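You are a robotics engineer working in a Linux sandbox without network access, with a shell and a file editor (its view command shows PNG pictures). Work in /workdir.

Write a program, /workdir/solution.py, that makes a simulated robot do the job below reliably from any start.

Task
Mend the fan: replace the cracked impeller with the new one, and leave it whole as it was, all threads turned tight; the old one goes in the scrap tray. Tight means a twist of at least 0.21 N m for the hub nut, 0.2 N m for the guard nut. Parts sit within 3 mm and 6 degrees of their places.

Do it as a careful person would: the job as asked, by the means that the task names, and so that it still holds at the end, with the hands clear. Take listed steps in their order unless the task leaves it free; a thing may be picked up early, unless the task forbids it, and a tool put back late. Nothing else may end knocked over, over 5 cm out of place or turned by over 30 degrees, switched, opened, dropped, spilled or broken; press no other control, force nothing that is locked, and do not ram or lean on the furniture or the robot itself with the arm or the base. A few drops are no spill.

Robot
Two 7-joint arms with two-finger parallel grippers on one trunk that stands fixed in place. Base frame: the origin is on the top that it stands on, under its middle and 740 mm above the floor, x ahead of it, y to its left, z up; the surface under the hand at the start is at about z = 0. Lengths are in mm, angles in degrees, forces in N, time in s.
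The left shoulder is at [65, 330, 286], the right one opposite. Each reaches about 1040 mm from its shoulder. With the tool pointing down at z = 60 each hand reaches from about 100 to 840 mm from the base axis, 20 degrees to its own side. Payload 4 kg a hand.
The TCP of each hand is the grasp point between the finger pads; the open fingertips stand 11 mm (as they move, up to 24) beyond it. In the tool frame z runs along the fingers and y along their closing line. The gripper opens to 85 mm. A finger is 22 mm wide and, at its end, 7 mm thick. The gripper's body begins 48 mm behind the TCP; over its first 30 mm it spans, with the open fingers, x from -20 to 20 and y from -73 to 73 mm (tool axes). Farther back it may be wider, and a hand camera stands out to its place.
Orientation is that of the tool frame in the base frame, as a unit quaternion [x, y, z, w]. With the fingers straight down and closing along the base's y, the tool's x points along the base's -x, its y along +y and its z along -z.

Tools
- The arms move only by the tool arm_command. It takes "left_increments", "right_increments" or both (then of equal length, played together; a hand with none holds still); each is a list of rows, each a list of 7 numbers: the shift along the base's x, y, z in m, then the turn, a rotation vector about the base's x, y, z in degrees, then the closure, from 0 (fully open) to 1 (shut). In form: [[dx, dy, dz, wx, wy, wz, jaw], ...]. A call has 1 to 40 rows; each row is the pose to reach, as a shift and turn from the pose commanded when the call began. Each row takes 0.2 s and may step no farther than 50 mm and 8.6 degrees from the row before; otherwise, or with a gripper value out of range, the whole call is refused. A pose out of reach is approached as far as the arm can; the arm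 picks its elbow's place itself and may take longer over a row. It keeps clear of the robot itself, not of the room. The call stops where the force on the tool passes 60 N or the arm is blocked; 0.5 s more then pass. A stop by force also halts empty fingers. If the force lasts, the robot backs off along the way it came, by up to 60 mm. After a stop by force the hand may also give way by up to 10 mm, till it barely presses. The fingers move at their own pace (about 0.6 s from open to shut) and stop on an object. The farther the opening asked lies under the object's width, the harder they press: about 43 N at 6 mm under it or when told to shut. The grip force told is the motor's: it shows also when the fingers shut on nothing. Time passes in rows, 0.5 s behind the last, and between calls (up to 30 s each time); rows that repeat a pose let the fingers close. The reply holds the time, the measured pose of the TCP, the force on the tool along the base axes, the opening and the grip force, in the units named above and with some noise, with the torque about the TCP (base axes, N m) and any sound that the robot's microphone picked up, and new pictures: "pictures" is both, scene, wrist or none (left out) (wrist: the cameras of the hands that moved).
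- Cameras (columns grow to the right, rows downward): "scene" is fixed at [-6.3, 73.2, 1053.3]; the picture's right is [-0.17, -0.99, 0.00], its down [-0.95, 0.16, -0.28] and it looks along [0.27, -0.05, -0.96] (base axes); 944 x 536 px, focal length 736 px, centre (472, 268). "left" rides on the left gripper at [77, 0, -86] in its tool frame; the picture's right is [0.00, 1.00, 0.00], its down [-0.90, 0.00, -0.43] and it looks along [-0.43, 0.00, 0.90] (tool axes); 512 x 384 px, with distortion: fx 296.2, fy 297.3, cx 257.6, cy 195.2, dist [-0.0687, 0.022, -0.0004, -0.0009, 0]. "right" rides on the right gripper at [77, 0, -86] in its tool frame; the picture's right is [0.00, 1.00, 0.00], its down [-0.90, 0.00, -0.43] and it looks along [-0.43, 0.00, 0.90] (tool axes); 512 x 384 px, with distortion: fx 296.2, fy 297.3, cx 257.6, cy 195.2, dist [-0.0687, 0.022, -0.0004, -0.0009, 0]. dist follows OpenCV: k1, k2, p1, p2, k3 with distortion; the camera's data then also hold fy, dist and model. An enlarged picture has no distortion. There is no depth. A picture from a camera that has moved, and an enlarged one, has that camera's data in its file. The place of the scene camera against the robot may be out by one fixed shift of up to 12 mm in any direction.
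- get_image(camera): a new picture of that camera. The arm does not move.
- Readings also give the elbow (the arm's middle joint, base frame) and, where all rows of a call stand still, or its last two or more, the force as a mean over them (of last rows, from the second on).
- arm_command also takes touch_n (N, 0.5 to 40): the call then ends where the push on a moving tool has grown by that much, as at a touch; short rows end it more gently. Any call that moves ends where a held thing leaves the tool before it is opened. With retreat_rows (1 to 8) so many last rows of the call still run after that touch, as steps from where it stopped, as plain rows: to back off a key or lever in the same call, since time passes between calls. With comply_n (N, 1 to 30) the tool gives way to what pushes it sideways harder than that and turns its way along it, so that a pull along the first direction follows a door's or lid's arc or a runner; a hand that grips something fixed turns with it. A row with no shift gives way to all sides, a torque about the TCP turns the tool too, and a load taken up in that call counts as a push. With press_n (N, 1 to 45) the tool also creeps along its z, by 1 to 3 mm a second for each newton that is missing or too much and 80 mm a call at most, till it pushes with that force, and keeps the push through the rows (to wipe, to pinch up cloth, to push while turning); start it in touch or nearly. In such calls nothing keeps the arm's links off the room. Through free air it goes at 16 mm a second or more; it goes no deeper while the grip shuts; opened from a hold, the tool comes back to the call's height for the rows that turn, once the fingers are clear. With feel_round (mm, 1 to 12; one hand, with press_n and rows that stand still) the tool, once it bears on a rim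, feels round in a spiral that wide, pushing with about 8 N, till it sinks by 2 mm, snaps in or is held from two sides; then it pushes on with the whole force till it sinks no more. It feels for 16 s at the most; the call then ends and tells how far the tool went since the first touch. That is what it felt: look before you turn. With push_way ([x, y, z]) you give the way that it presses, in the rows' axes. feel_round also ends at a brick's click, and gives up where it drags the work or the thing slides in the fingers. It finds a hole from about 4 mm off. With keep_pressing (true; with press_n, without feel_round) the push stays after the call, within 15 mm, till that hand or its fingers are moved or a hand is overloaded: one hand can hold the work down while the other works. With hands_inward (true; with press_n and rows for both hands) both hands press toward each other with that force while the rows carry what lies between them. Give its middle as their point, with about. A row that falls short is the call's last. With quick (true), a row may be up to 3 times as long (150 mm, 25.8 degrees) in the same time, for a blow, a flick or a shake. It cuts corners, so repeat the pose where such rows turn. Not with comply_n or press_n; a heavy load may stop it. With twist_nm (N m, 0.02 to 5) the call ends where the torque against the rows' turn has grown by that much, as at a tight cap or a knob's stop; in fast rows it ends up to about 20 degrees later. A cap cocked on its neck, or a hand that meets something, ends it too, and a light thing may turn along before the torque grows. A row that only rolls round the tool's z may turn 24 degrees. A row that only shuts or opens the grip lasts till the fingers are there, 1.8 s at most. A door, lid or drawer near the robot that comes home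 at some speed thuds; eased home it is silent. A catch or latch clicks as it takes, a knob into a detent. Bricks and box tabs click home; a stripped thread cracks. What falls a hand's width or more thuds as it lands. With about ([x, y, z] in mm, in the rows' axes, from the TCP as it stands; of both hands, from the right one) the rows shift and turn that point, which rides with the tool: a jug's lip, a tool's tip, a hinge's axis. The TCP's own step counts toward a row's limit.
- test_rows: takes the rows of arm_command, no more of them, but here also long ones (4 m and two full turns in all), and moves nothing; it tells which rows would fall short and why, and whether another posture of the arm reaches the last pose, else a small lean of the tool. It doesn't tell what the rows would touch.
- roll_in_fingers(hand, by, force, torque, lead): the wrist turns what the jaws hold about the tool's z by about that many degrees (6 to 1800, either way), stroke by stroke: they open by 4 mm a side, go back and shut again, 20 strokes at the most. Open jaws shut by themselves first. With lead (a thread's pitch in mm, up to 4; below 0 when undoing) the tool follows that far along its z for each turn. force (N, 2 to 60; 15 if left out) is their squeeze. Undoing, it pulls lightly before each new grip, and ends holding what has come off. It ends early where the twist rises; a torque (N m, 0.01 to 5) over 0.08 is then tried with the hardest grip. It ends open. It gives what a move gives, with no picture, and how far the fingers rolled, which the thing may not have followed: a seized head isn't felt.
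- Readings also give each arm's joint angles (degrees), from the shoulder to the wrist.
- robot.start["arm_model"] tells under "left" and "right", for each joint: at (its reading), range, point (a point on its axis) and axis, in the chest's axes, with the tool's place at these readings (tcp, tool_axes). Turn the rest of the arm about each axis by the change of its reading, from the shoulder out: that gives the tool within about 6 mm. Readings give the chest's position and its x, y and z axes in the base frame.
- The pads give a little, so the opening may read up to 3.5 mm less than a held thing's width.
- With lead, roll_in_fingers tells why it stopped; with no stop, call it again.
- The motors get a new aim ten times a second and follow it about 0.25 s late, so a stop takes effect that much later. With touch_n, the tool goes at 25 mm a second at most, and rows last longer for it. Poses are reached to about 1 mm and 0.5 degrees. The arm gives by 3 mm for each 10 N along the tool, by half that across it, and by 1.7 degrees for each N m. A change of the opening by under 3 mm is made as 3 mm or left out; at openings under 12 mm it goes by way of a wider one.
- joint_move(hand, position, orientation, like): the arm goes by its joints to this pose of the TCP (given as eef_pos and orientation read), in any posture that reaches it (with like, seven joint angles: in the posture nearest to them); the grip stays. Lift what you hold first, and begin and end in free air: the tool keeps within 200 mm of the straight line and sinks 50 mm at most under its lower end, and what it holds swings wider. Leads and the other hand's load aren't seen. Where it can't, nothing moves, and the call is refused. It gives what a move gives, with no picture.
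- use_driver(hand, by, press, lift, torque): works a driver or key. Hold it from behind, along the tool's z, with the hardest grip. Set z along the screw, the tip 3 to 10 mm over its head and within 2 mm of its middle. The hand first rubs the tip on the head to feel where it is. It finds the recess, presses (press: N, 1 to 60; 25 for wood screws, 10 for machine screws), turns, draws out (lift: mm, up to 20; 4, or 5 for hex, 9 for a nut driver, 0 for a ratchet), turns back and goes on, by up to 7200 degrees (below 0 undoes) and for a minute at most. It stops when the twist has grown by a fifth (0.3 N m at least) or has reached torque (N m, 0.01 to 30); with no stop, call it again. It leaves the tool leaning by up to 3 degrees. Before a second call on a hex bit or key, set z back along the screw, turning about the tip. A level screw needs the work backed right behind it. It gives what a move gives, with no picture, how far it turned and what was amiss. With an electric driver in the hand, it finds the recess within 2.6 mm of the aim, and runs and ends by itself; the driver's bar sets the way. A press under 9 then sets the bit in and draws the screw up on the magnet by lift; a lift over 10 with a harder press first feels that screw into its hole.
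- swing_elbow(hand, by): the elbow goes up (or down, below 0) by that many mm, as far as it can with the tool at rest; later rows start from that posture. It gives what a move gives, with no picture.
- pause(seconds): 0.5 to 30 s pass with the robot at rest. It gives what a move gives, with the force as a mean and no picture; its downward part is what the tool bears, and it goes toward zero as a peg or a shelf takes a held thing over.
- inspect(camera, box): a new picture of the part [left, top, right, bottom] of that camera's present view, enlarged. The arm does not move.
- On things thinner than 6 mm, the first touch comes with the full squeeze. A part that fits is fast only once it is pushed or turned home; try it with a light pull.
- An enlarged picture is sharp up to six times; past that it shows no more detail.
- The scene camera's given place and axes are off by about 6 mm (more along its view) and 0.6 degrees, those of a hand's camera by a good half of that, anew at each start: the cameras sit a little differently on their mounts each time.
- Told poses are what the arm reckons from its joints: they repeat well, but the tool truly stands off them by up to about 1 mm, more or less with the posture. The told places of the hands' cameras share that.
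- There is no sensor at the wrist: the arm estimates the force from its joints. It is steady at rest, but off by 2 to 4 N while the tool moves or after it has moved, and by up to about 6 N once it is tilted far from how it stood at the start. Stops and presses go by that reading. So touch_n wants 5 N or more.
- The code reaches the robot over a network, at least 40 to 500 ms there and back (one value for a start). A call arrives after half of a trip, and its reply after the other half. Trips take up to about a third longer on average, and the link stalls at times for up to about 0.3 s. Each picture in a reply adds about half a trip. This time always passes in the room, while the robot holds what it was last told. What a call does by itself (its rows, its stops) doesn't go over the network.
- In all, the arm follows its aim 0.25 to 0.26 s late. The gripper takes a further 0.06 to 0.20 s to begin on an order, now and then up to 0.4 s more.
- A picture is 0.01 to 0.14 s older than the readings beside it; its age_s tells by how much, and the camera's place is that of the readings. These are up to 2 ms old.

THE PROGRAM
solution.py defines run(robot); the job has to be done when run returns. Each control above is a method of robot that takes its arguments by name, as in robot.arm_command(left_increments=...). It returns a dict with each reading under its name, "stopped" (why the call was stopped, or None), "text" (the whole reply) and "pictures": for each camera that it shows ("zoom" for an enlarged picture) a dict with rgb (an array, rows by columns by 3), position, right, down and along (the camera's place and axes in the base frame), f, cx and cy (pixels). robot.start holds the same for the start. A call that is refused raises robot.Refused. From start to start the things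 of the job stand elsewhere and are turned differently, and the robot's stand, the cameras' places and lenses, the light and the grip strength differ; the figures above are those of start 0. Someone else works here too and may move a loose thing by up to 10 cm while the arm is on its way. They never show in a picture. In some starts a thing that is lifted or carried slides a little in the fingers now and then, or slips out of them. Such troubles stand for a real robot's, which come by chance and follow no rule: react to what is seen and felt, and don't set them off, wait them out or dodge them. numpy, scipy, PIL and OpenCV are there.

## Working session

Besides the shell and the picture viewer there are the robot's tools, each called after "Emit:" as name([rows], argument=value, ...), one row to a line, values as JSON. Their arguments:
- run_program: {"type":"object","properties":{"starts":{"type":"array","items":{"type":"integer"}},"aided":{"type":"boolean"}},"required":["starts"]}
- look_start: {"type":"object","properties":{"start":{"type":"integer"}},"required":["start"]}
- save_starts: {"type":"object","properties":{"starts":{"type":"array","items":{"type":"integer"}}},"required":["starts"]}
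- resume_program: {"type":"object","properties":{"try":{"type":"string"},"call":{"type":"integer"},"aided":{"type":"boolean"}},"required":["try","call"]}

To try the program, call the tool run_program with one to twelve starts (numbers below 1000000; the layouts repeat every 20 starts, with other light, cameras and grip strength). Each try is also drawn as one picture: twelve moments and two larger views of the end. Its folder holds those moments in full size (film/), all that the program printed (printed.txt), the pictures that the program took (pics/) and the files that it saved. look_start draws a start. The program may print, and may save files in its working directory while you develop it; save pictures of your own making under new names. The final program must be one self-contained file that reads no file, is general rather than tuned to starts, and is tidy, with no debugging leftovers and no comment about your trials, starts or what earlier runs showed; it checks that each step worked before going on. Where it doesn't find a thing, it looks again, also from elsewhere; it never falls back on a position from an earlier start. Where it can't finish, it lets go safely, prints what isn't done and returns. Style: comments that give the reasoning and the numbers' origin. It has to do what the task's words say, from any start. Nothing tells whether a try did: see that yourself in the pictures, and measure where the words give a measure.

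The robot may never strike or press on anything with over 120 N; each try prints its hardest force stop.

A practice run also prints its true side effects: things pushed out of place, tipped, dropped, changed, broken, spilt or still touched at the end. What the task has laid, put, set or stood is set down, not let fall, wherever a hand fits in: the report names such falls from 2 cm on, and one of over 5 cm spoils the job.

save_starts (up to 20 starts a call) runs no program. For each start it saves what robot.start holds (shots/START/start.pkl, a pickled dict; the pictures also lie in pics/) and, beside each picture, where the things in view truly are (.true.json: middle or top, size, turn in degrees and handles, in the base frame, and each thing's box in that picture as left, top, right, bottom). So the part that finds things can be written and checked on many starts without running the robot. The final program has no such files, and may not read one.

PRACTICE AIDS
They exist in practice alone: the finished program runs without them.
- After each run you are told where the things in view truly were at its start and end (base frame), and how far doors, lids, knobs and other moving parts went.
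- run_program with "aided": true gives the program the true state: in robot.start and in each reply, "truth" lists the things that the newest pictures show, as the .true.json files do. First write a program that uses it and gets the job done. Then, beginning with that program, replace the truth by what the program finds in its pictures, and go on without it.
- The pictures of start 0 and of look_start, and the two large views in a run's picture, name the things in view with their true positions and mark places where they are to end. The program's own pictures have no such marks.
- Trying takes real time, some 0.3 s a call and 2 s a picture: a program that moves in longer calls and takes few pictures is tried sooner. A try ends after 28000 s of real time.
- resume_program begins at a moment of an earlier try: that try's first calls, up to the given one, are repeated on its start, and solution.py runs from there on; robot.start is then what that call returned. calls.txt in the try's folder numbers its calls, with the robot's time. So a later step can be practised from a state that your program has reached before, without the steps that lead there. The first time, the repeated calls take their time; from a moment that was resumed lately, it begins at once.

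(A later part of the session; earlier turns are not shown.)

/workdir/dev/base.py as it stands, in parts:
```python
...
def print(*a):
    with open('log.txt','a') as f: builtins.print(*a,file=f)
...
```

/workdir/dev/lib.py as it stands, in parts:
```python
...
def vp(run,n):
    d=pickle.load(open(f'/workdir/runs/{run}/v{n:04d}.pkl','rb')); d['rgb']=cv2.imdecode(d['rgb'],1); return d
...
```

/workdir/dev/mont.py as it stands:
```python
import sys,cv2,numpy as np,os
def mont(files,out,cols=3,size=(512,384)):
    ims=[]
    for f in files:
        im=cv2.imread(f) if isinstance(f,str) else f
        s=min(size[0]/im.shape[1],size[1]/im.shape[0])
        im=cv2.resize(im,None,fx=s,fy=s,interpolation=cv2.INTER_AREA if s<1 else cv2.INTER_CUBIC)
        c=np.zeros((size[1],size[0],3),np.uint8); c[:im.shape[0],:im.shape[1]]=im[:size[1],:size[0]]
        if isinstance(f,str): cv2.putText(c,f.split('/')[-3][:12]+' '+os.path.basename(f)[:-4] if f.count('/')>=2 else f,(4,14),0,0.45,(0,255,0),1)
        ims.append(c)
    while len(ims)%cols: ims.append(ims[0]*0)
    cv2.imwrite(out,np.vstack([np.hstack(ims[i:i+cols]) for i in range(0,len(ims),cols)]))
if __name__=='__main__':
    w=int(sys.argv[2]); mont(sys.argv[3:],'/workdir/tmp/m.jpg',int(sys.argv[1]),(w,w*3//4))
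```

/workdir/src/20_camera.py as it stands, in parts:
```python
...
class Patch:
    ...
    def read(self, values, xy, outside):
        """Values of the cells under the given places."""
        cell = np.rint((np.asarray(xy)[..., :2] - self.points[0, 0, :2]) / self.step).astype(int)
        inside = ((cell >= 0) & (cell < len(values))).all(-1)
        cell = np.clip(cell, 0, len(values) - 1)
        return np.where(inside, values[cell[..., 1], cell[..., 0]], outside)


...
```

```bash
cd /workdir; cat src/50_job.py
```

```text
# ---------------------------------------------------------------- the job

HIGH = 410      # a height of the TCP from which a move by the joints stays over all tall things
HOVER = 55      # from this far over a grip, the fingers hide nothing of the part
STROKE = 150    # the wrist turns a nut this far to each side of twist 0; the last joint ends at 175
TWISTS = (0, 30, -30, 60, -60, 90, -90, 120, -120)


def grip_place(part, tilt=0.0, yaw=0.0):
    """The TCP's place for a grip. A tilted fingertip, 22 mm wide, has one corner lower."""
    tips = part.foot + (part.kind.tips + 11 * abs(np.sin(np.radians(tilt)))) * UP
    return tips - attitude(yaw, tilt).apply(tip_reach(part.kind.width) * UP)


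class Job:
    def __init__(self, robot):
        self.robot = robot
        self.hands = [Hand(robot, side) for side in ("right", "left")]
        self.hand = self.bench = self.held = None

    # ---- survey

    def scene(self):
        return View(self.robot.get_image(camera="scene")["pictures"]["scene"])

    def park(self, hand):
        """High up beside the arm's own base, on its outer side."""
        hand.move(at(hand.aim, HIGH))
        place = at(hand.shoulder + 320 * direction(-70 * hand.mirror), HIGH + 30)
        if not (hand.swing(place, 120 * hand.mirror, 0) or hand.glide([place], hand.twist, 0)):
            raise Stuck(f"the {hand.side} arm can't stand aside")

    def look_down(self, xy, toward=None):
        """A picture straight down on a place, or as near to it as the arm gets, its top `toward` a heading."""
        hand = self.hand
        yaw = hand.yaw_for(xy, 0) if toward is None else toward + 180
        place = at(xy, HIGH) - at(attitude(yaw, CAMERA_TILT).apply(hand.camera_place), 0)
        twist = float(np.clip(hand.twist_for(place, yaw), -135, 135))
        for _ in range(30):
            length = np.linalg.norm(hand.wrist(place, hand.yaw_for(place, twist), CAMERA_TILT))
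            if length > WRIST_RANGE[1]:
                place = place - 20 * direction(heading(place - hand.shoulder))
            elif length < WRIST_RANGE[0] or apart(place, hand.shoulder) < 250:
                place = place + 20 * direction(heading(place - hand.shoulder))
        if hand.aim[2] < HIGH - 10:
            hand.move(at(hand.aim, HIGH))
        if hand.opening < FULL_OPENING:
            hand.set_opening(FULL_OPENING)
        if not hand.swing(place, twist, CAMERA_TILT):
            hand.glide([place], twist, CAMERA_TILT)
        return hand.look()

    def find_fan(self):
        """The guard's first, rough fit: in the start's pictures, else from above, by each hand in turn."""
        middle = np.array([350.0, 0.0, GUARD_Z + GUARD.face])

        def views():
            for camera in ("scene", "right", "left"):
                yield View(self.robot.start["pictures"][camera])
            for self.hand in self.hands:
                for angle in (45, 0):
                    yield self.look_down(self.hand.shoulder + 380 * direction(angle * self.hand.mirror), 0)
                    yield self.scene()

        for view in views():
            for fit in find_guard(view, middle, 850):
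                return fit
        raise Stuck("the fan isn't to be seen")

    def measure_studs(self, guard):
        """Find the studs to a fraction of a millimetre. The camera sits some mm off its told place; as
        the hand turns, that error turns with it while the nuts stay, so both come out of one fit."""
        hand, top = self.hand, GUARD_NUT_Z + GUARD_NUT.face
        nuts = np.array([at(guard.middle + side * STUD_RADIUS * direction(guard.turn), top) for side in (-1, 1)])
        sightings = []

        def misfit(values):
            """In units of what is to be expected: 0.2 mm a sighting; 4 mm and 0.35 degrees for the mount."""
            errors = [values[:3] / 4, values[3:6] / 0.35]
            for picture, pixel, index in sightings:
                view, point = View(picture, values[:6]), at(values[6 + 2 * index:], top)
                errors.append((view.project(point) - pixel) * view.pixel_size(point) / 0.2)
            return np.concatenate(errors)

        def sight(index):
            view = hand.look_closely(nuts[index], 36)
            for fit in find_round(view, GUARD_NUT, nuts[index], 24)[:1]:
                nuts[index] = (nuts[index] + fit.middle) / 2
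                sightings.append((view.picture, view.project(fit.middle), index))

        # From over the middle both nuts show at once, which tells how the camera is turned.
        hand.glide([at(guard.middle, HIGH)], wrap(hand.twist_for(guard.middle, guard.turn - 90), 180), 0)
        hand.move(at(guard.middle, 225))
        sight(0)
        sight(1)
        for index, twists in ((1, (-100, 0, 100)), (0, (100, 0, -100))):
            hand.glide([at(nuts[index], 180)], twists[0], 0)
            for twist in twists:
                hand.roll(twist - hand.twist)
                sight(index)
        if min(sum(index == i for *_, index in sightings) for i in (0, 1)) < 2:
            raise Stuck("the guard's nuts aren't to be seen")
        values = least_squares(misfit, [0] * 6 + [*nuts[:, :2].flat], loss="soft_l1", f_scale=2).x
        hand.mount = values[:6]
        return [at(values[6:], GUARD_NUT_Z), at(values[8:], GUARD_NUT_Z)]

    def survey(self):
        """Find the fan, the tray, the new impeller and the bare bench between them."""
        guard = self.find_fan()
        ends = [at(guard.middle + side * STUD_RADIUS * direction(guard.turn), 130) for side in (-1, 1)]
        able = [hand for hand in self.hands if all(hand.reaches(p) for p in (*ends, at(guard.middle, 80)))]
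        if not able:
            raise Stuck("neither arm reaches all of the fan")
        self.hand = able[0]
        self.park(next(hand for hand in self.hands if hand is not self.hand))
        guard = (find_guard(self.look_down(guard.middle), guard.middle, 60) or [guard])[0]
        self.studs = self.measure_studs(guard)
        bench = self.bench = Bench(np.mean(self.studs, 0), heading(self.studs[1] - self.studs[0]), self.hand)

        # The tray and the new impeller lie to the fan's two sides. Each view shows 350 mm toward its top.
        views = [self.look_down(bench.fan + [30, side, 0], toward) for side, toward in ((-300, -90), (90, -90), (180, 90))]
        for view in views:
            bench.note_bare(view)
        views += [self.scene(), View(self.robot.start["pictures"]["scene"])]

        # The blades cover 60 % of their disc. Half of a whole thing's score is enough for a first place.
        score, foot = max((spot_new_impeller(view, bench.fan, 550) for view in views), key=lambda item: item[0])
        if score < 0.25:
            raise Stuck("the new impeller isn't to be seen")
        self.new = Part("new impeller", NEW_IMPELLER, foot)
        score, bench.tray, bench.tray_turn = max((spot_tray(view, bench.fan, 500) for view in views),
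                                                 key=lambda item: item[0])
        if score < 0.45:
            raise Stuck("the scrap tray isn't to be seen")
        self.nuts = [Part("guard nut", GUARD_NUT, stud) for stud in self.studs]
        self.guard = Part("guard", GUARD, at(bench.fan, GUARD_Z), bench.fan_turn)
        self.hub_nut = Part("hub nut", HUB_NUT, at(bench.fan, HUB_NUT_Z))
        self.collar = Part("collar", COLLAR, at(bench.fan, COLLAR_Z))
        self.old = Part("cracked impeller", OLD_IMPELLER, at(bench.fan, IMPELLER_Z))
        bench.parts = [*self.nuts, self.guard, self.hub_nut, self.collar, self.old, self.new]
        bench.close_survey()

    # ---- keeping track of things

    def sight(self, part, within):
        """Look for a part close to where it should be, and note its place. Returns whether it is there."""
        hand, kind = self.hand, part.kind
        view = hand.look() if kind is GUARD else hand.look_closely(part.face, kind.width / 2 + within + 4)
        for fit in find(view, kind, part.face, within)[:1]:
            part.foot = fit.middle - kind.face * UP
            if kind is GUARD:
                part.turn += wrap(fit.turn - part.turn, 180)
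            return True
        return False

    def search(self, part):
        """Look from above for a part that isn't where it was."""
        hand, kind = self.hand, part.kind
        others = [other for other in self.bench.parts if other is not part]
        for shift in ((0, 0), (-120, 0), (0, 150), (0, -150), (120, 0)):
            near = at(part.foot[:2] + shift, 0)
            self.look_down(near)
            view = hand.look_closely(near, 150 + kind.span)
            for z in (0, PLATE_Z, part.foot[2], GUARD_NUT_Z):
                for fit in find(view, kind, at(near, z + kind.face), 220):
                    foot = fit.middle - kind.face * UP
                    if abs(fit.scale - 1) < 0.03 and all(np.linalg.norm(foot - other.foot) > 20 for other in others):
                        part.foot, part.turn = foot, fit.turn
                        return
        raise Stuck(f"the {part.name} isn't to be found")

    def find_tray(self):
        bench = self.bench
        for shift in ((0, 0), (-120, 0), (0, 150), (120, 0)):
            score, middle, turn = spot_tray(self.look_down(at(bench.tray[:2] + shift, 0)), bench.tray, 200)
            if score > 0.5:
                bench.tray, bench.tray_turn = middle, turn
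                return
        raise Stuck("the scrap tray isn't to be found")

    # ---- moving about

    def travel(self, place, twist=0.0, tilt=0.0):
        """Up, across and down to a pose, 20 mm over all that is known and round all that isn't."""
        hand, bench, held = self.hand, self.bench, self.held
        span = held.kind.span if held else 0
        hang = hand.position[2] - self.held_foot()[2] if held else 0
        way = bench.route(hand.aim, place, max(span, HAND_RADIUS) + 10)
        highest = max(bench.highest_along(way, max(span + 15, HAND_RADIUS), held), TRAY_RIM)
        level = max(highest + 20 + max(hang, tip_reach(0)), place[2])
        nearest = np.linalg.norm(way - hand.shoulder[:2], axis=1).min()
        if nearest < WRIST_RANGE[0]:        # close to its base the arm has room to fold only higher up
            level = max(level, hand.shoulder[2] - HAND_LENGTH + np.sqrt(WRIST_RANGE[0] ** 2 - nearest ** 2))
        if hand.aim[2] < level - 1:
            hand.move(at(hand.aim, level))
        hand.glide([at(way[len(way) // 2], (hand.aim[2] + level) / 2), at(place, level)], twist, tilt)
        swivel = abs(hand.read("joint angles")[2])
        if swivel > 20 + abs(twist) / 4:
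            hand.move(at(place, level + min(swivel / 2, 50)))
            hand.swing(hand.aim, twist, tilt)
        if hand.aim[2] > place[2]:
            hand.move(place)

    # ---- gripping and setting down

    def grip(self, part, lean=0):
        """Look, go down round the part, shut the fingers and note how it sits in them."""
        hand, kind = self.hand, part.kind
        opening = kind.width + 14
        for _ in range(6):
            tilt = hand.least_tilt(grip_place(part))
            if tilt is None:
                raise Stuck(f"the {part.name} is out of reach")
            tilt, twists = tilt or lean, TWISTS
            if tilt:
                twists = (0,)
            elif kind is GUARD:     # with the closing line along the lugs, the camera sees them both
                twists = (wrap(hand.twist_for(part.foot, part.turn - 90), 180),)
            place = grip_place(part, tilt, hand.yaw_for(part.foot, 0))
            twist = self.bench.best_twist(part, place, opening, twists, tilt)
            self.travel(place + HOVER * UP, twist, tilt)
            hand.set_opening(opening)
            if not self.sight(part, 15):
                self.search(part)
                continue
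            if kind.span == NEW_IMPELLER.span:
                part.turn = blade_turn(hand.look(), part.foot)
            place = grip_place(part, tilt, hand.yaw)
            hand.move(place + 25 * UP)
            if hand.lower(place[2]) < place[2] + 2:
                hand.settle(place)
                width = hand.set_opening(0)
                if abs(width - kind.width) < 2.5 and self.sight(part, 4):
                    self.held, hand.held_width = part, width
                    self.offset = hand.rotation.inv().apply(part.foot - hand.position)
                    self.offset_turn = part.turn - hand.yaw
                    return
                hand.set_opening(opening)
        raise Stuck(f"the {part.name} can't be gripped")

    def held_foot(self):
        return self.hand.position + self.hand.rotation.apply(self.offset)

    def hand_place(self, foot, twist, tilt=0.0):
        """Where the TCP has to be for the held part's foot to be at `foot`."""
        return foot - attitude(self.hand.yaw_for(foot, twist), tilt).apply(self.offset)

    def slid(self):
        """How far the held part has moved in the fingers."""
        part = self.held
        part.foot, part.turn = self.held_foot(), self.hand.yaw + self.offset_turn
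        if not self.sight(part, 8):
            return None
        return self.hand.rotation.inv().apply(part.foot - self.held_foot()), part.turn - self.hand.yaw - self.offset_turn

    def let_go(self, z):
        """Open the fingers from a part that stands at height z."""
        hand, part = self.hand, self.held
        part.foot, part.turn = at(self.held_foot(), z), hand.yaw + self.offset_turn
        self.held = None
        hand.set_opening(part.kind.width + 14)
        hand.move(hand.aim + HOVER * UP)

    def set_down(self, foot):
        """Lower the held part till it stands and let go, unless it lands on something else."""
        hand, part = self.hand, self.held
        twist = 0 if abs(hand.tilt) > 0.9 else self.bench.best_twist(part, self.hand_place(foot, 0), part.kind.width + 14, TWISTS)
        place = self.hand_place(foot, twist, hand.tilt)
        self.travel(place + (TRAY_RIM + 7) * UP, twist, hand.tilt)
        self.slid()
        if hand.lower(place[2] - 6) > place[2] + 7:
            return False
        self.let_go(foot[2])
        return True

    def lay_aside(self):
        for _ in range(4):
            spot = self.bench.free_spot(self.held, self.bench.fan)
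            if self.set_down(spot):
                return
            self.bench.parts.append(Part("something", self.held.kind, spot))
        raise Stuck(f"there is no room on the bench for the {self.held.name}")

    def slip_on(self, seat, tip, twist):
        """Slide the held part down its pin, or pins, till it bears. Returns its foot's height."""
        hand = self.hand
        above = self.hand_place(at(seat, tip + 3), twist)
        self.travel(above + 10 * UP, twist)
        self.slid()
        for radius, angle in [(0, 0)] + [(r, a) for r in (1.3, 2.6) for a in range(0, 360, 60)]:
            hand.settle(above + radius * direction(angle))
            hand.lower(self.hand_place(seat, twist)[2] - 5)
            if self.held_foot()[2] < tip - 3:
                return self.held_foot()[2]
            hand.move(at(hand.aim, above[2]))
        raise Stuck(f"the {self.held.name} doesn't go on")

    # ---- threads

    def stroke(self, way, pull):
        """Turn the held nut to the end of the wrist's stroke, undoing for `way` 1, with the aim going
        `pull` mm beyond what the thread allows. Returns how much of that the hand followed."""
        hand, nut = self.hand, self.held
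        angle = way * STROKE - hand.twist
        lead, start = PITCH * angle / 360, hand.position[2]
        hand.roll(angle, lead + pull)
        nut.foot[2] += lead
        return hand.position[2] - start - lead

    def regrip(self, twist):
        hand, nut = self.hand, self.held
        hand.set_opening(nut.kind.width + 10)
        hand.roll(twist - hand.twist, grip_place(nut)[2] - hand.aim[2])
        hand.settle(grip_place(nut))
        hand.held_width = hand.set_opening(0)
        self.offset = hand.rotation.inv().apply(nut.foot - hand.position)

    def unscrew(self):
        for _ in range(14):
            if self.stroke(1, 2.5) > 1.2:
                start = self.hand.position[2]
                self.hand.move(self.hand.aim + 2.5 * UP)
                if self.hand.position[2] - start > 1.2:
                    return
            self.regrip(-STROKE)
        raise Stuck(f"the {self.held.name} doesn't come off")

    def screw_on(self, seat):
        hand, nut = self.hand, self.held
        for _ in range(4):
            self.stroke(-1, -1.5)
            nut.foot[2], start = self.held_foot()[2], hand.position[2]
            hand.move(at(hand.aim, start + 2.5))
            if hand.position[2] - start < 1.0:
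                break
            hand.lower(start - 3)
            self.regrip(STROKE)
        else:
            raise Stuck(f"the {nut.name} doesn't take its thread")
        for _ in range(14):
            self.regrip(STROKE)
            slipping = self.stroke(-1, 2.5) > 1.0
            nut.foot[2] = max(nut.foot[2], seat[2])
            if slipping:
                break
        for _ in range(2):
            self.regrip(40)
            before = hand.torque()
            hand.roll(-80)
            loaded = hand.torque()
            hand.set_opening(nut.kind.width + 10)
            self.note(before, loaded, hand.torque())
        self.let_go(seat[2])

    def note(self, *a):
        pass

    # ---- the steps

    def handle(self, part, action, lean=0):
        """Take a part and do something with it; if it slips out, find it and take it again."""
        for _ in range(5):
            try:
                self.grip(part, lean)
                return action()
            except Slipped:
                part.foot, self.held = self.held_foot(), None
                self.hand.set_opening(FULL_OPENING)
                self.hand.look()
                self.search(part)
        raise Stuck(f"the {part.name} keeps slipping")

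    def take_off(self, part):
        def action():
            if "nut" in part.name and part.foot[2] > 50:
                self.unscrew()
            self.lay_aside()
        self.handle(part, action)

    def scrap(self):
        self.find_tray()
        lean = max((self.hand.least_tilt(at(self.bench.tray, z)) or 0 for z in (45, 180)), key=abs)
        self.handle(self.old, lambda: self.set_down(self.bench.tray) or self.lay_aside(), max(lean, -12))

    def put_on(self, part, seat, tip, turn=None, period=None):
        hand = self.hand

        def action():
            if abs(hand.tilt) > 0.9:
                self.lay_aside()
                self.grip(part)
            twist = 0 if turn is None else wrap(hand.twist_for(seat, turn - self.offset_turn), period)
            part.foot = at(seat, self.slip_on(seat, tip, twist))
            if "nut" in part.name:
                self.screw_on(seat)
            else:
                self.let_go(seat[2])
        self.handle(part, action)
        self.sight(part, 8)
        self.note(part.foot - seat)

    def mend(self):
        self.survey()
        fan = self.bench.fan
        for part in (*self.nuts, self.guard, self.hub_nut, self.collar):
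            self.take_off(part)
        self.scrap()
        self.put_on(self.new, at(fan, IMPELLER_Z), SHAFT_TIP, 0, BLADE_PITCH)
        self.put_on(self.collar, at(fan, COLLAR_Z), SHAFT_TIP)
        self.put_on(self.hub_nut, at(fan, HUB_NUT_Z), SHAFT_TIP)
        self.put_on(self.guard, at(fan, GUARD_Z), STUD_TIP, self.bench.fan_turn, 180)
        for nut, stud in zip(self.nuts, self.studs):
            self.put_on(nut, stud, STUD_TIP)
        self.look_down(fan)


def run(robot):
    job = Job(robot)
    try:
        job.mend()
    except Stuck as reason:
        print("Stuck:", reason)
```

```bash
cd /workdir; cat dev/tail.py dev/x1.py dev/lib.py dev/build.sh dev/show.py dev/sub.py dev/lg.sh; cat tmp/truth.txt | head -50
```

```text
# ======== DEV LOGGING ========
import builtins as _b, pickle as _pk, traceback as _tb, time as _time
def LOG(*a):
    with open('log.txt','a') as f: _b.print(*a,file=f)
np.set_printoptions(precision=2,suppress=True,linewidth=200)
class _R:
    def __init__(s,r): s._r=r; s.start=r.start; s.Refused=r.Refused; s.n=0; s.side='right'
    def __getattr__(s,name):
        fn=getattr(s._r,name)
        def call(**kw):
            try: l=fn(**kw)
            except s.Refused as e:
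                LOG('REFUSED',name,e); raise
            s.n+=1
            if name in('get_image','inspect'):
                for k,p in l['pictures'].items():
                    p['id']=s.n
                    d=dict(p); d['rgb']=cv2.imencode('.png',np.asarray(p['rgb'],np.uint8))[1]; _pk.dump(d,open(f'v{s.n:04d}.pkl','wb'))
                LOG(f'#{s.n} {name} {kw}')
                for t in l.get('truth',[]):
                    if any(w in t['name'] for w in('nut','collar','impeller','guard','tray')):
                        k=(t['name'],tuple(t['centre']),t['yaw'],t['tilt'])
                        if k not in _seen: _seen.add(k); LOG('   TRUE',*k)
                return l
            side=kw.get('hand') or ('left' if 'left_increments' in kw else 'right'); g=lambda k:l[side+'_'+k]
            e=(Rot.from_quat(g('orientation'))*Rot.from_quat([0,1,0,0]).inv()).as_euler('xyz',degrees=True)
            extra=[x for x in l['text'].split('\n') if not x.startswith(('left','right','chest','clock','stopped'))]
            f=lambda v:' '.join(str(x) for x in v)
            who='/'.join(x.name for x in _tb.extract_stack()[-7:-1] if x.name not in('play','follow','w','run','_run','<lambda>'))
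            LOG(f"#{s.n} {who} t{l['clock']} p[{f(g('eef_pos'))}] e[{f(np.round(e,2))}] F[{f(g('ft_force'))}] Tz {g('ft_torque')[2]} w{g('width')} g{g('finger_force')} q[{f(int(x) for x in g('joint angles'))}]",('STOP '+l['stopped'][:200]) if l['stopped'] else '',('EXTRA '+str(extra)) if extra else '')
            return l
        return call
_seen=set()
def _short(x):
    if isinstance(x,View): return f"v{x.picture.get('id')}"
    if isinstance(x,Part): return x.name
    if isinstance(x,Kind): return f'K{x.height}'
    if isinstance(x,Fit): return f'Fit({x.middle} t{x.turn:.2f} s{x.scale:.3f} sh{x.share:.2f})'
    if isinstance(x,(list,tuple)): return '['+', '.join(_short(y) for y in x)+']'
    if isinstance(x,float): return f'{x:.2f}'
    if type(x).__name__ in('Job','Hand','Bench'): return ''
    if isinstance(x,np.ndarray) and x.ndim==2: return str(x[len(x)//2])
    return str(x)[:160]
def _trace(owner,name,enter=False):
    get=(lambda:owner[name]) if isinstance(owner,dict) else (lambda:getattr(owner,name))
    try: fn=get()
    except (KeyError,AttributeError): return
    def w(*a,**k):
        if enter: LOG('>>',name,_short(a))
        try: r=fn(*a,**k)
        except Exception as e:
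            LOG('  !!',name,type(e).__name__,e); raise
        if not enter or r is not None: LOG('  ==',name,_short(a),'->',_short(r))
        return r
    if isinstance(owner,dict): owner[name]=w
    else: setattr(owner,name,w)
for _n in('find_round','find_guard','blade_turn','spot_tray','spot_new_impeller','find_lying'): _trace(globals(),_n)
for _n in('free_spot','route','best_twist'): _trace(Bench,_n)
for _n in list(vars(Job)):
    if callable(vars(Job)[_n]) and not _n.startswith('__') and not isinstance(vars(Job)[_n],staticmethod) and _n not in('held_foot','check_grip','grip_place','hand_place'): _trace(Job,_n,True)
_run=run
def run(robot):
    try: _run(_R(robot))
    except Exception: LOG(_tb.format_exc()); raise

def truth(job,name):
    r=job.robot.get_image(camera='right'); r2=job.robot.get_image(camera='scene')
    return [t for t in r['truth']+r2['truth'] if t['name']==name]
def drop(job,part,name,dist,rng,toward):
    hand=job.hand
    hang=hand.position[2]-job.held_foot()[2]
    hand.move(at(hand.aim,(127 if part.kind.span>20 or 'guard' in name else 108)+hang))
    d=direction(toward); n=max(int(dist/25),1)
    rows=[[*(d*dist*(i+1)/n/1000),0,0,0,1.0 if i<n-1 else 0.3] for i in range(n+1)]
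    hand.reply=job.robot.arm_command(right_increments=[[float(v) for v in r] for r in rows]); hand.take_readings_as_aim()
    job.held=None; hand.set_opening(85); xy=hand.aim.copy()
    job.look_down(xy); hand.look_closely(at(xy,0),163)
    ts=truth(job,name)
    if not ts: LOG('DROP',name,dist,'not seen'); return
    ts=[t for t in ts if not any(p is not part and p.name==part.name and np.linalg.norm(p.foot+8*UP-t['centre'])<9 for p in job.bench.parts)] or ts
    t=min(ts,key=lambda t:apart(t['centre'],xy)); c=np.array(t['centre'],float)
    LOG('DROP',name,round(dist),'rel',c-job.bench.fan,'tilt',t['tilt'],'FULL',t)
    for sh in ((0,0),(-170,0),(0,170),(170,0),(0,-170)):
        job.look_down(at(c[:2]+sh,0)); hand.look_closely(c,55 if part.kind.span<20 else 130)
    part.foot=c-8*UP
def run(robot):
    r=_R(robot); job=Job(r); key=round(robot.start['left_eef_pos'][0]); rng=np.random.default_rng(key)
    try:
        job.survey(); hand=job.hand; fan=job.bench.fan
        if key==421:
            for p in (*job.nuts,job.guard): job.take_off(p)
            nut=job.hub_nut; job.grip(nut); T=lambda:hand.look()
            hand.roll(60,.2); T()
            for i in range(3): hand.roll(-10); T()
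            for i in range(14): hand.roll(-4); T()
            hand.roll(-80); T()
            job.regrip(-150); job.unscrew(); T(); hand.move(hand.aim+20*UP)
            seat=at(fan,HUB_NUT_Z); nut.foot=at(seat,job.slip_on(seat,SHAFT_TIP,0)); T(); Hand.torque=lambda s:0; job.screw_on(seat); T()
            nut.foot=seat.copy(); job.grip(nut); hand.roll(60,.2); T()
            for i in range(2): hand.roll(-10); T()
            for i in range(14): hand.roll(-4); T()
            hand.roll(-80); T(); job.let_go(72)
            return
        for nut in job.nuts:
            job.grip(nut); job.unscrew(); hand.roll(-150)
            drop(job,nut,'guard nut',rng.uniform(5,90),rng,heading(nut.foot-fan)+rng.uniform(-70,70))
        if key%3==0:
            job.grip(job.guard); drop(job,job.guard,'fan guard',rng.uniform(30,200),rng,-75); return
        job.take_off(job.guard)
        job.grip(job.hub_nut); job.unscrew(); hand.roll(-150); drop(job,job.hub_nut,'hub nut',rng.uniform(15,90),rng,rng.uniform(120,240))
        job.grip(job.collar); drop(job,job.collar,'clamp collar',rng.uniform(15,130),rng,rng.uniform(120,240))
        job.grip(job.old); drop(job,job.old,'cracked impeller',rng.uniform(20,180),rng,heading(job.bench.tray-fan))
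        job.look_down(fan); hand.look_closely(fan,110)
    except Exception: LOG(_tb.format_exc())
import glob,json,pickle,sys,os
sys.path.insert(0,'/workdir/dev')
for _f in sorted(glob.glob('/workdir/src/*.py')): exec(compile(open(_f).read(),_f,'exec'))
from mont import mont
def pic(path):
    path=glob.glob(path if path.endswith('.png') else path+'*.png')[0]
    d=json.load(open(path[:-4]+'.json')); d['rgb']=cv2.imread(path)[...,::-1].copy(); return d
def rp(run,n): return pic(glob.glob(f'/workdir/runs/{run:03d}_*')[0]+f'/pics/{n:03d}_')
np.set_printoptions(precision=2,suppress=True,linewidth=160)
def vp(run,n):
    d=pickle.load(open(f'/workdir/runs/{run}/v{n:04d}.pkl','rb')); d['rgb']=cv2.imdecode(d['rgb'],1); return d
def vids(run): return sorted(int(os.path.basename(f)[1:5]) for f in glob.glob(f'/workdir/runs/{run}/v*.pkl'))
class FakeRobot:
    def __init__(s,n): s.start=pickle.load(open(f'/workdir/shots/{n%20}/start.pkl','rb'))
#!/bin/bash
cd /workdir; cat src/*.py dev/tail.py "$@" > solution.py; python3 -m py_compile solution.py; date
from lib import *
# show.py cols width run:id,id ...
ims=[]
for a in sys.argv[3:]:
    run,ids=a.split(':')
    for i in ids.split(','):
        im=vp(run,int(i))['rgb'][...,::-1].copy(); cv2.putText(im,f'{run} v{i}',(4,18),0,0.6,(0,255,0),2); ims.append(im)
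w=int(sys.argv[2]); mont(ims,'/workdir/tmp/m.jpg',int(sys.argv[1]),(w,w*3//4))
def sub(f,a,b):
    f='/workdir/src/'+[x for x in __import__('os').listdir('/workdir/src') if x.startswith(f)][0] if not f.startswith('/') else f
    s=open(f).read(); assert s.count(a)==1,(f,s.count(a),a); open(f,'w').write(s.replace(a,b))
#!/bin/bash
# lg.sh run from to : compact log between call numbers
awk -v a=$2 -v b=$3 '/^#/{n=substr($1,2)+0} n>=a&&n<=b' /workdir/runs/$1/log.txt | sed -E 's#^(\#[0-9]+) ([a-z_<>]+/)*([a-z_]+/[a-z_]+) #\1 \3 #; s/ +/ /g' | cut -c1-${4:-200}
== 0 [354.1, 293.1, 381.1] [368.5, -74.5, 390.6] [  -6.3   73.2 1053.3] 736.3 [0.1, 0.1, 285.8] [65.4, 330.0, 0.0] 296.2
   new impeller [210, -241, 14] [144, 148, 28] 176 [0.0, 28.0]
   clamp collar [325, 80, 67] [28, 28, 10] -90 [62.0, 72.0]
   fan guard [325, 80, 111] [229, 174, 22] -90 [100.0, 122.0]
   hub nut [325, 80, 79] [28, 28, 15] -90 [72.0, 87.0]
   guard nut [325, 180, 113] [26, 26, 16] -90 [105.0, 121.0]
   guard nut [325, -20, 113] [26, 26, 16] -90 [105.0, 121.0]
   cracked impeller [325, 78, 48] [144, 148, 28] -90 [34.0, 62.0]
   freezer fan leaflet [583, 31, 133] [420, 193, 265] -90 [0.0, 265.0]
   scrap tray [275, 341, 14] [190, 190, 28] -101 [0.0, 28.0]
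   round punch [414, 533, 21] [38, 38, 38] -90 [2.0, 40.0]
   round mould [330, 518, 10] [44, 44, 20] -78 [0.0, 20.0]
   square punch [476, 533, 21] [36, 36, 38] -90 [2.0, 40.0]
   square mould [249, 518, 10] [42, 42, 20] -78 [0.0, 20.0]
== 1 [429.3, 163.8, 325.4] [348.5, -141.4, 380.1] [-103.7  428.3  888.8] 684.3 [0.2, 0.1, 285.8] [59.0, 335.3, 0.0] 296.2
   new impeller [262, -351, 14] [144, 148, 28] -45 [0.0, 28.0]
   clamp collar [325, -20, 67] [28, 28, 10] -90 [62.0, 72.0]
   fan guard [325, -20, 111] [229, 174, 22] -90 [100.0, 122.0]
   hub nut [325, -20, 79] [28, 28, 15] -90 [72.0, 87.0]
   guard nut [325, 80, 113] [26, 26, 16] -90 [105.0, 121.0]
   guard nut [325, -120, 113] [26, 26, 16] -90 [105.0, 121.0]
   cracked impeller [325, -22, 48] [144, 148, 28] -90 [34.0, 62.0]
   freezer fan leaflet [573, 2, 133] [420, 193, 265] -85 [0.0, 265.0]
   scrap tray [260, 261, 14] [190, 190, 28] -96 [0.0, 28.0]
   round punch [414, 433, 21] [38, 38, 38] -90 [2.0, 40.0]
   square punch [476, 433, 21] [36, 36, 38] -90 [2.0, 40.0]
   round mould [330, 418, 10] [44, 44, 20] -78 [0.0, 20.0]
   square punch [414, 495, 21] [36, 36, 38] -90 [2.0, 40.0]
   round punch [476, 495, 21] [38, 38, 38] -90 [2.0, 40.0]
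== 2 [421.3, 185.2, 357.1] [474.6, -264.9, 352.4] [-55.2 449.1 876.8] 630.1 [0.0, 0.1, 286.0] [59.1, 335.3, 0.0] 296.2
   new impeller [301, -285, 14] [144, 148, 28] -35 [0.0, 28.0]
   clamp collar [325, -20, 67] [28, 28, 10] -90 [62.0, 72.0]
   fan guard [325, -20, 111] [229, 174, 22] -90 [100.0, 122.0]
   hub nut [325, -20, 79] [28, 28, 15] -90 [72.0, 87.0]
   guard nut [325, 80, 113] [26, 26, 16] -90 [105.0, 121.0]
   guard nut [325, -120, 113] [26, 26, 16] -90 [105.0, 121.0]
   cracked impeller [325, -22, 48] [144, 148, 28] -90 [34.0, 62.0]
   freezer fan leaflet [614, -32, 133] [420, 193, 265] -86 [0.0, 265.0]
   scrap tray [272, 234, 14] [190, 190, 28] -65 [0.0, 28.0]
   round punch [414, 433, 21] [38, 38, 38] -90 [2.0, 40.0]
   square punch [476, 433, 21] [36, 36, 38] -90 [2.0, 40.0]
   round mould [330, 418, 10] [44, 44, 20] -78 [0.0, 20.0]
== 3 [422.2, 182.5, 364.2] [420.4, -186.0, 385.1] [   7.4 -163.7 1041.8] 605.7 [0.1, -0.0, 285.6] [59.6, 335.4, 0.0] 296.2
   new impeller [315, -259, 14] [144, 148, 28] 149 [0.0, 28.0]
   clamp collar [325, -20, 67] [28, 28, 10] -90 [62.0, 72.0]
   fan guard [325, -20, 111] [229, 174, 22] -90 [100.0, 122.0]
   hub nut [325, -20, 79] [28, 28, 15] -90 [72.0, 87.0]
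   guard nut [325, 80, 113] [26, 26, 16] -90 [105.0, 121.0]
   guard nut [325, -120, 113] [26, 26, 16] -90 [105.0, 121.0]
   cracked impeller [325, -22, 48] [144, 148, 28] -90 [34.0, 62.0]
```

```bash
cd /workdir; grep -h "^DROP" runs/012_start*/log.txt | cut -c1-90 | wc -l; for d in runs/012_start*; do echo $d; grep -n "^DROP" $d/log.txt | cut -c1-90; done; grep -h "^DROP" runs/012_start1/log.txt | head -3; nproc; free -g
```

```text
42
runs/012_start1
180:DROP guard nut 52 rel [ 150.94 -130.21   13.  ] tilt 90 FULL {'name': 'guard nut', 'ce
315:DROP guard nut 64 rel [-114.06  111.79   13.  ] tilt 90 FULL {'name': 'guard nut', 'ce
374:DROP fan guard 108 rel [   8.94 -129.21   81.  ] tilt 62 FULL {'name': 'fan guard', 'c
runs/012_start10
178:DROP guard nut 29 rel [ -45.14 -140.25    8.  ] tilt 180 FULL {'name': 'guard nut', 'c
310:DROP guard nut 58 rel [ 25.86 141.75   8.  ] tilt 0 FULL {'name': 'guard nut', 'centre
498:DROP hub nut 45 rel [-44.14  49.75  14.  ] tilt 90 FULL {'name': 'hub nut', 'centre': 
557:DROP clamp collar 98 rel [-136.14  143.75    5.  ] tilt 0 FULL {'name': 'clamp collar'
618:DROP cracked impeller 141 rel [-36.14 239.75  27.  ] tilt 10 FULL {'name': 'cracked im
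runs/012_start11
182:DROP guard nut 37 rel [  18.05 -189.88    8.  ] tilt 180 FULL {'name': 'guard nut', 'c
314:DROP guard nut 21.587166183453725 not seen
465:DROP hub nut 61.59622494319342 not seen
498:DROP clamp collar 65.27101514033328 not seen
533:DROP cracked impeller 87.509660973248 not seen
runs/012_start12
183:DROP guard nut 79 rel [  -6.11 -189.37   13.  ] tilt 90 FULL {'name': 'guard nut', 'ce
321:DROP guard nut 32 rel [ -0.11 100.63 120.  ] tilt 0 FULL {'name': 'guard nut', 'centre
378:DROP fan guard 78 rel [ 12.89 -61.37 111.  ] tilt 0 FULL {'name': 'fan guard', 'centre
runs/012_start14
181:DROP guard nut 15 rel [  -5.5  -152.07    8.  ] tilt 180 FULL {'name': 'guard nut', 'c
316:DROP guard nut 29 rel [ 58.5  163.93   8.  ] tilt 0 FULL {'name': 'guard nut', 'centre
502:DROP hub nut 29 rel [-59.5   28.93  14.  ] tilt 90 FULL {'name': 'hub nut', 'centre': 
561:DROP clamp collar 96 rel [-66.5   48.93 105.  ] tilt 0 FULL {'name': 'clamp collar', '
624:DROP cracked impeller 24 rel [ 3.5  25.93 70.  ] tilt 51 FULL {'name': 'cracked impell
runs/012_start16
179:DROP guard nut 57 rel [ -27.09 -210.81    8.  ] tilt 180 FULL {'name': 'guard nut', 'c
313:DROP guard nut 12.66199421528924 not seen
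467:DROP hub nut 87.75888905470104 not seen
502:DROP clamp collar 124.09519303174133 not seen
539:DROP cracked impeller 150.45972057786545 not seen
runs/012_start18
184:DROP guard nut 80 rel [ -53.06 -156.14    8.  ] tilt 0 FULL {'name': 'guard nut', 'cen
317:DROP guard nut 64 rel [-45.06 138.86   8.  ] tilt 0 FULL {'name': 'guard nut', 'centre
376:DROP fan guard 133 rel [  85.94 -157.14   30.  ] tilt 12 FULL {'name': 'fan guard', 'c
runs/012_start2
runs/012_start3
182:DROP guard nut 58 rel [  25.27 -151.26    8.  ] tilt 0 FULL {'name': 'guard nut', 'cen
316:DROP guard nut 40 rel [ 41.27 164.74   8.  ] tilt 0 FULL {'name': 'guard nut', 'centre
497:DROP hub nut 27 rel [-44.73 -38.26   8.  ] tilt 180 FULL {'name': 'hub nut', 'centre':
555:DROP clamp collar 26.71769809109191 not seen
590:DROP cracked impeller 142.2149635623519 not seen
runs/012_start5
180:DROP guard nut 65 rel [   9.43 -166.35    8.  ] tilt 0 FULL {'name': 'guard nut', 'cen
313:DROP guard nut 19 rel [ 54.43 140.65   8.  ] tilt 0 FULL {'name': 'guard nut', 'centre
494:DROP hub nut 64 rel [-26.57 -54.35  10.  ] tilt 171 FULL {'name': 'hub nut', 'centre':
runs/012_start6
183:DROP guard nut 43 rel [ -30.05 -148.04    8.  ] tilt 180 FULL {'name': 'guard nut', 'c
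316:DROP guard nut 52 rel [ -4.05 150.96   8.  ] tilt 0 FULL {'name': 'guard nut', 'centre
375:DROP fan guard 109 rel [ 19.95 -84.04 111.  ] tilt 0 FULL {'name': 'fan guard', 'centr
runs/012_start7
178:DROP guard nut 32 rel [ -15.44 -145.65   13.  ] tilt 90 FULL {'name': 'guard nut', 'ce
313:DROP guard nut 24 rel [ -0.44 100.35 120.  ] tilt 0 FULL {'name': 'guard nut', 'centre
DROP guard nut 52 rel [ 150.94 -130.21   13.  ] tilt 90 FULL {'name': 'guard nut', 'centre': [476.0, -150.0, 13.0], 'size': [26.0, 26.0, 16.0], 'yaw': -143.0, 'tilt': 90, 'foot_top_z': [-3.0, 29.0]}
DROP guard nut 64 rel [-114.06  111.79   13.  ] tilt 90 FULL {'name': 'guard nut', 'centre': [211.0, 92.0, 13.0], 'size': [26.0, 26.0, 16.0], 'yaw': -173.0, 'tilt': 90, 'foot_top_z': [-3.0, 29.0]}
DROP fan guard 108 rel [   8.94 -129.21   81.  ] tilt 62 FULL {'name': 'fan guard', 'centre': [334.0, -149.0, 81.0], 'size': [229.0, 174.0, 22.0], 'yaw': -156.0, 'tilt': 62, 'foot_top_z': [-20.0, 181.0]}
2
               total        used        free      shared  buff/cache   available
Mem:               3           0           3           0           0           3
Swap:              0           0           0
```

View /workdir/start0/pics/000_scene.png

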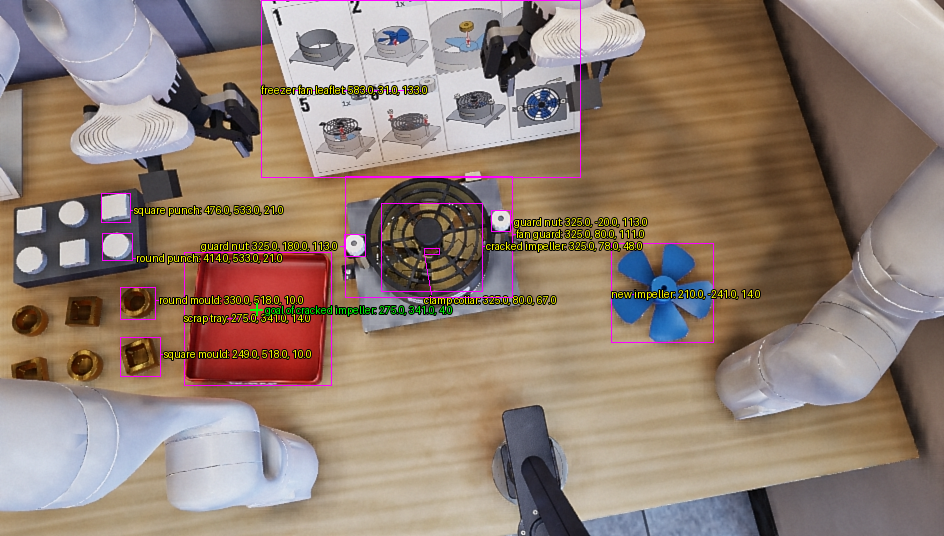

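```bash
cd /workdir; cat > dev/drops.py <<'E'
import re,glob,ast,numpy as np
def drops():
    out=[]
    for f in sorted(glob.glob('/workdir/runs/012_start*/log.txt')):
        run=f.split('/')[-2]; L=open(f).read().split('\n')
        for i,l in enumerate(L):
            if l.startswith('DROP') and 'FULL' in l:
                t=ast.literal_eval(l.split('FULL ')[1]); rel=np.array(l.split('rel [')[1].split(']')[0].split(),float)
                before=[int(x.split()[0][1:]) for x in L[:i] if re.match(r'#\d+ inspect',x)][-1]
                after=[int(x.split()[0][1:]) for x in L[i:] if re.match(r'#\d+ inspect',x)][:5]
                out.append(dict(run=run,name=t['name'],c=np.array(t['centre']),yaw=t['yaw'],tilt=t['tilt'],fan=np.array(t['centre'])-rel,top=before,views=after))
    return out
if __name__=='__main__':
    for i,d in enumerate(drops()): print(i,d['run'],d['name'],d['c']-d['fan'].round(),d['yaw'],d['tilt'],d['top'],d['views'])
E
cd dev; python3 drops.py; python3 - <<'E'
import sys; sys.path.insert(0,'/workdir/dev')
from lib import *
from drops import drops
D=drops(); ims=[]
for i in (0,1,3,5,9,14,15,22):
    d=D[i]
    for v in [d['top']]+d['views'][:3]:
        im=vp(d['run'],v)['rgb'][...,::-1].copy(); cv2.putText(im,f"{i} {d['name']} {d['tilt']} v{v} {im.shape}",(4,24),0,0.8,(0,255,0),2); ims.append(im)
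mont(ims,'/workdir/tmp/m.jpg',4,(360,270))
E
```

```text
0 012_start1 guard nut [ 151. -130.   13.] -143.0 90 94 [99, 102, 105, 108, 111]
1 012_start1 guard nut [-114.  112.   13.] -173.0 90 181 [186, 189, 192, 195, 198]
2 012_start1 fan guard [   9. -129.   81.] -156.0 62 215 [220, 223, 226, 229, 232]
3 012_start10 guard nut [ -45. -140.    8.] 113.0 180 93 [98, 101, 104, 107, 110]
4 012_start10 guard nut [ 26. 142.   8.] -106.0 0 177 [182, 185, 188, 191, 194]
5 012_start10 hub nut [-44.  50.  14.] -176.0 90 288 [293, 296, 299, 302, 305]
6 012_start10 clamp collar [-136.  144.    5.] -120.0 0 323 [328, 331, 334, 337, 340]
7 012_start10 cracked impeller [-36. 240.  27.] -133.0 10 359 [364, 367, 370, 373, 376]
8 012_start11 guard nut [  18. -190.    8.] 135.0 180 98 [103, 106, 109, 112, 115]
9 012_start12 guard nut [  -6. -189.   13.] -128.0 90 98 [103, 106, 109, 112, 115]
10 012_start12 guard nut [  0. 101. 120.] -86.0 0 187 [192, 195, 198, 201, 204]
11 012_start12 fan guard [ 13. -61. 111.] -91.0 0 219 [224, 227, 230, 233, 236]
12 012_start14 guard nut [  -6. -152.    8.] -94.0 180 95 [100, 103, 106, 109, 112]
13 012_start14 guard nut [ 58. 164.   8.] -115.0 0 182 [187, 190, 193, 196, 199]
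14 012_start14 hub nut [-60.  29.  14.] -119.0 90 291 [296, 299, 302, 305, 308]
15 012_start14 clamp collar [-67.  49. 105.] -95.0 0 326 [331, 334, 337, 340, 343]
16 012_start14 cracked impeller [ 3. 26. 70.] -111.0 51 362 [367, 370, 373, 376, 379]
17 012_start16 guard nut [ -27. -211.    8.] 137.0 180 94 [99, 102, 105, 108, 111]
18 012_start18 guard nut [ -53. -156.    8.] -122.0 0 98 [103, 106, 109, 112, 115]
19 012_start18 guard nut [-45. 139.   8.] -95.0 0 183 [188, 191, 194, 197, 200]
20 012_start18 fan guard [  86. -157.   30.] -99.0 12 216 [221, 224, 227, 230, 233]
21 012_start3 guard nut [  25. -151.    8.] -136.0 0 96 [101, 104, 107, 110, 113]
22 012_start3 guard nut [ 41. 165.   8.] -116.0 0 182 [187, 190, 193, 196, 199]
23 012_start3 hub nut [-45. -38.   8.] 61.0 180 286 [291, 294, 297, 300, 303]
24 012_start5 guard nut [   9. -166.    8.] -131.0 0 95 [100, 103, 106, 109, 112]
25 012_start5 guard nut [ 54. 141.   8.] -134.0 0 179 [184, 187, 190, 193, 196]
26 012_start5 hub nut [-27. -54.  10.] 102.0 171 282 [287, 290, 293, 296, 299]
27 012_start6 guard nut [ -30. -148.    8.] 180.0 180 98 [103, 106, 109, 112, 115]
28 012_start6 guard nut [ -4. 151.   8.] -116.0 0 182 [187, 190, 193, 196, 199]
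29 012_start6 fan guard [ 20. -84. 111.] -97.0 0 216 [221, 224, 227, 230, 233]
30 012_start7 guard nut [ -15. -146.   13.] 175.0 90 93 [98, 101, 104, 107, 110]
31 012_start7 guard nut [  0. 100. 120.] -90.0 0 180 [185, 188, 191, 194, 197]
```

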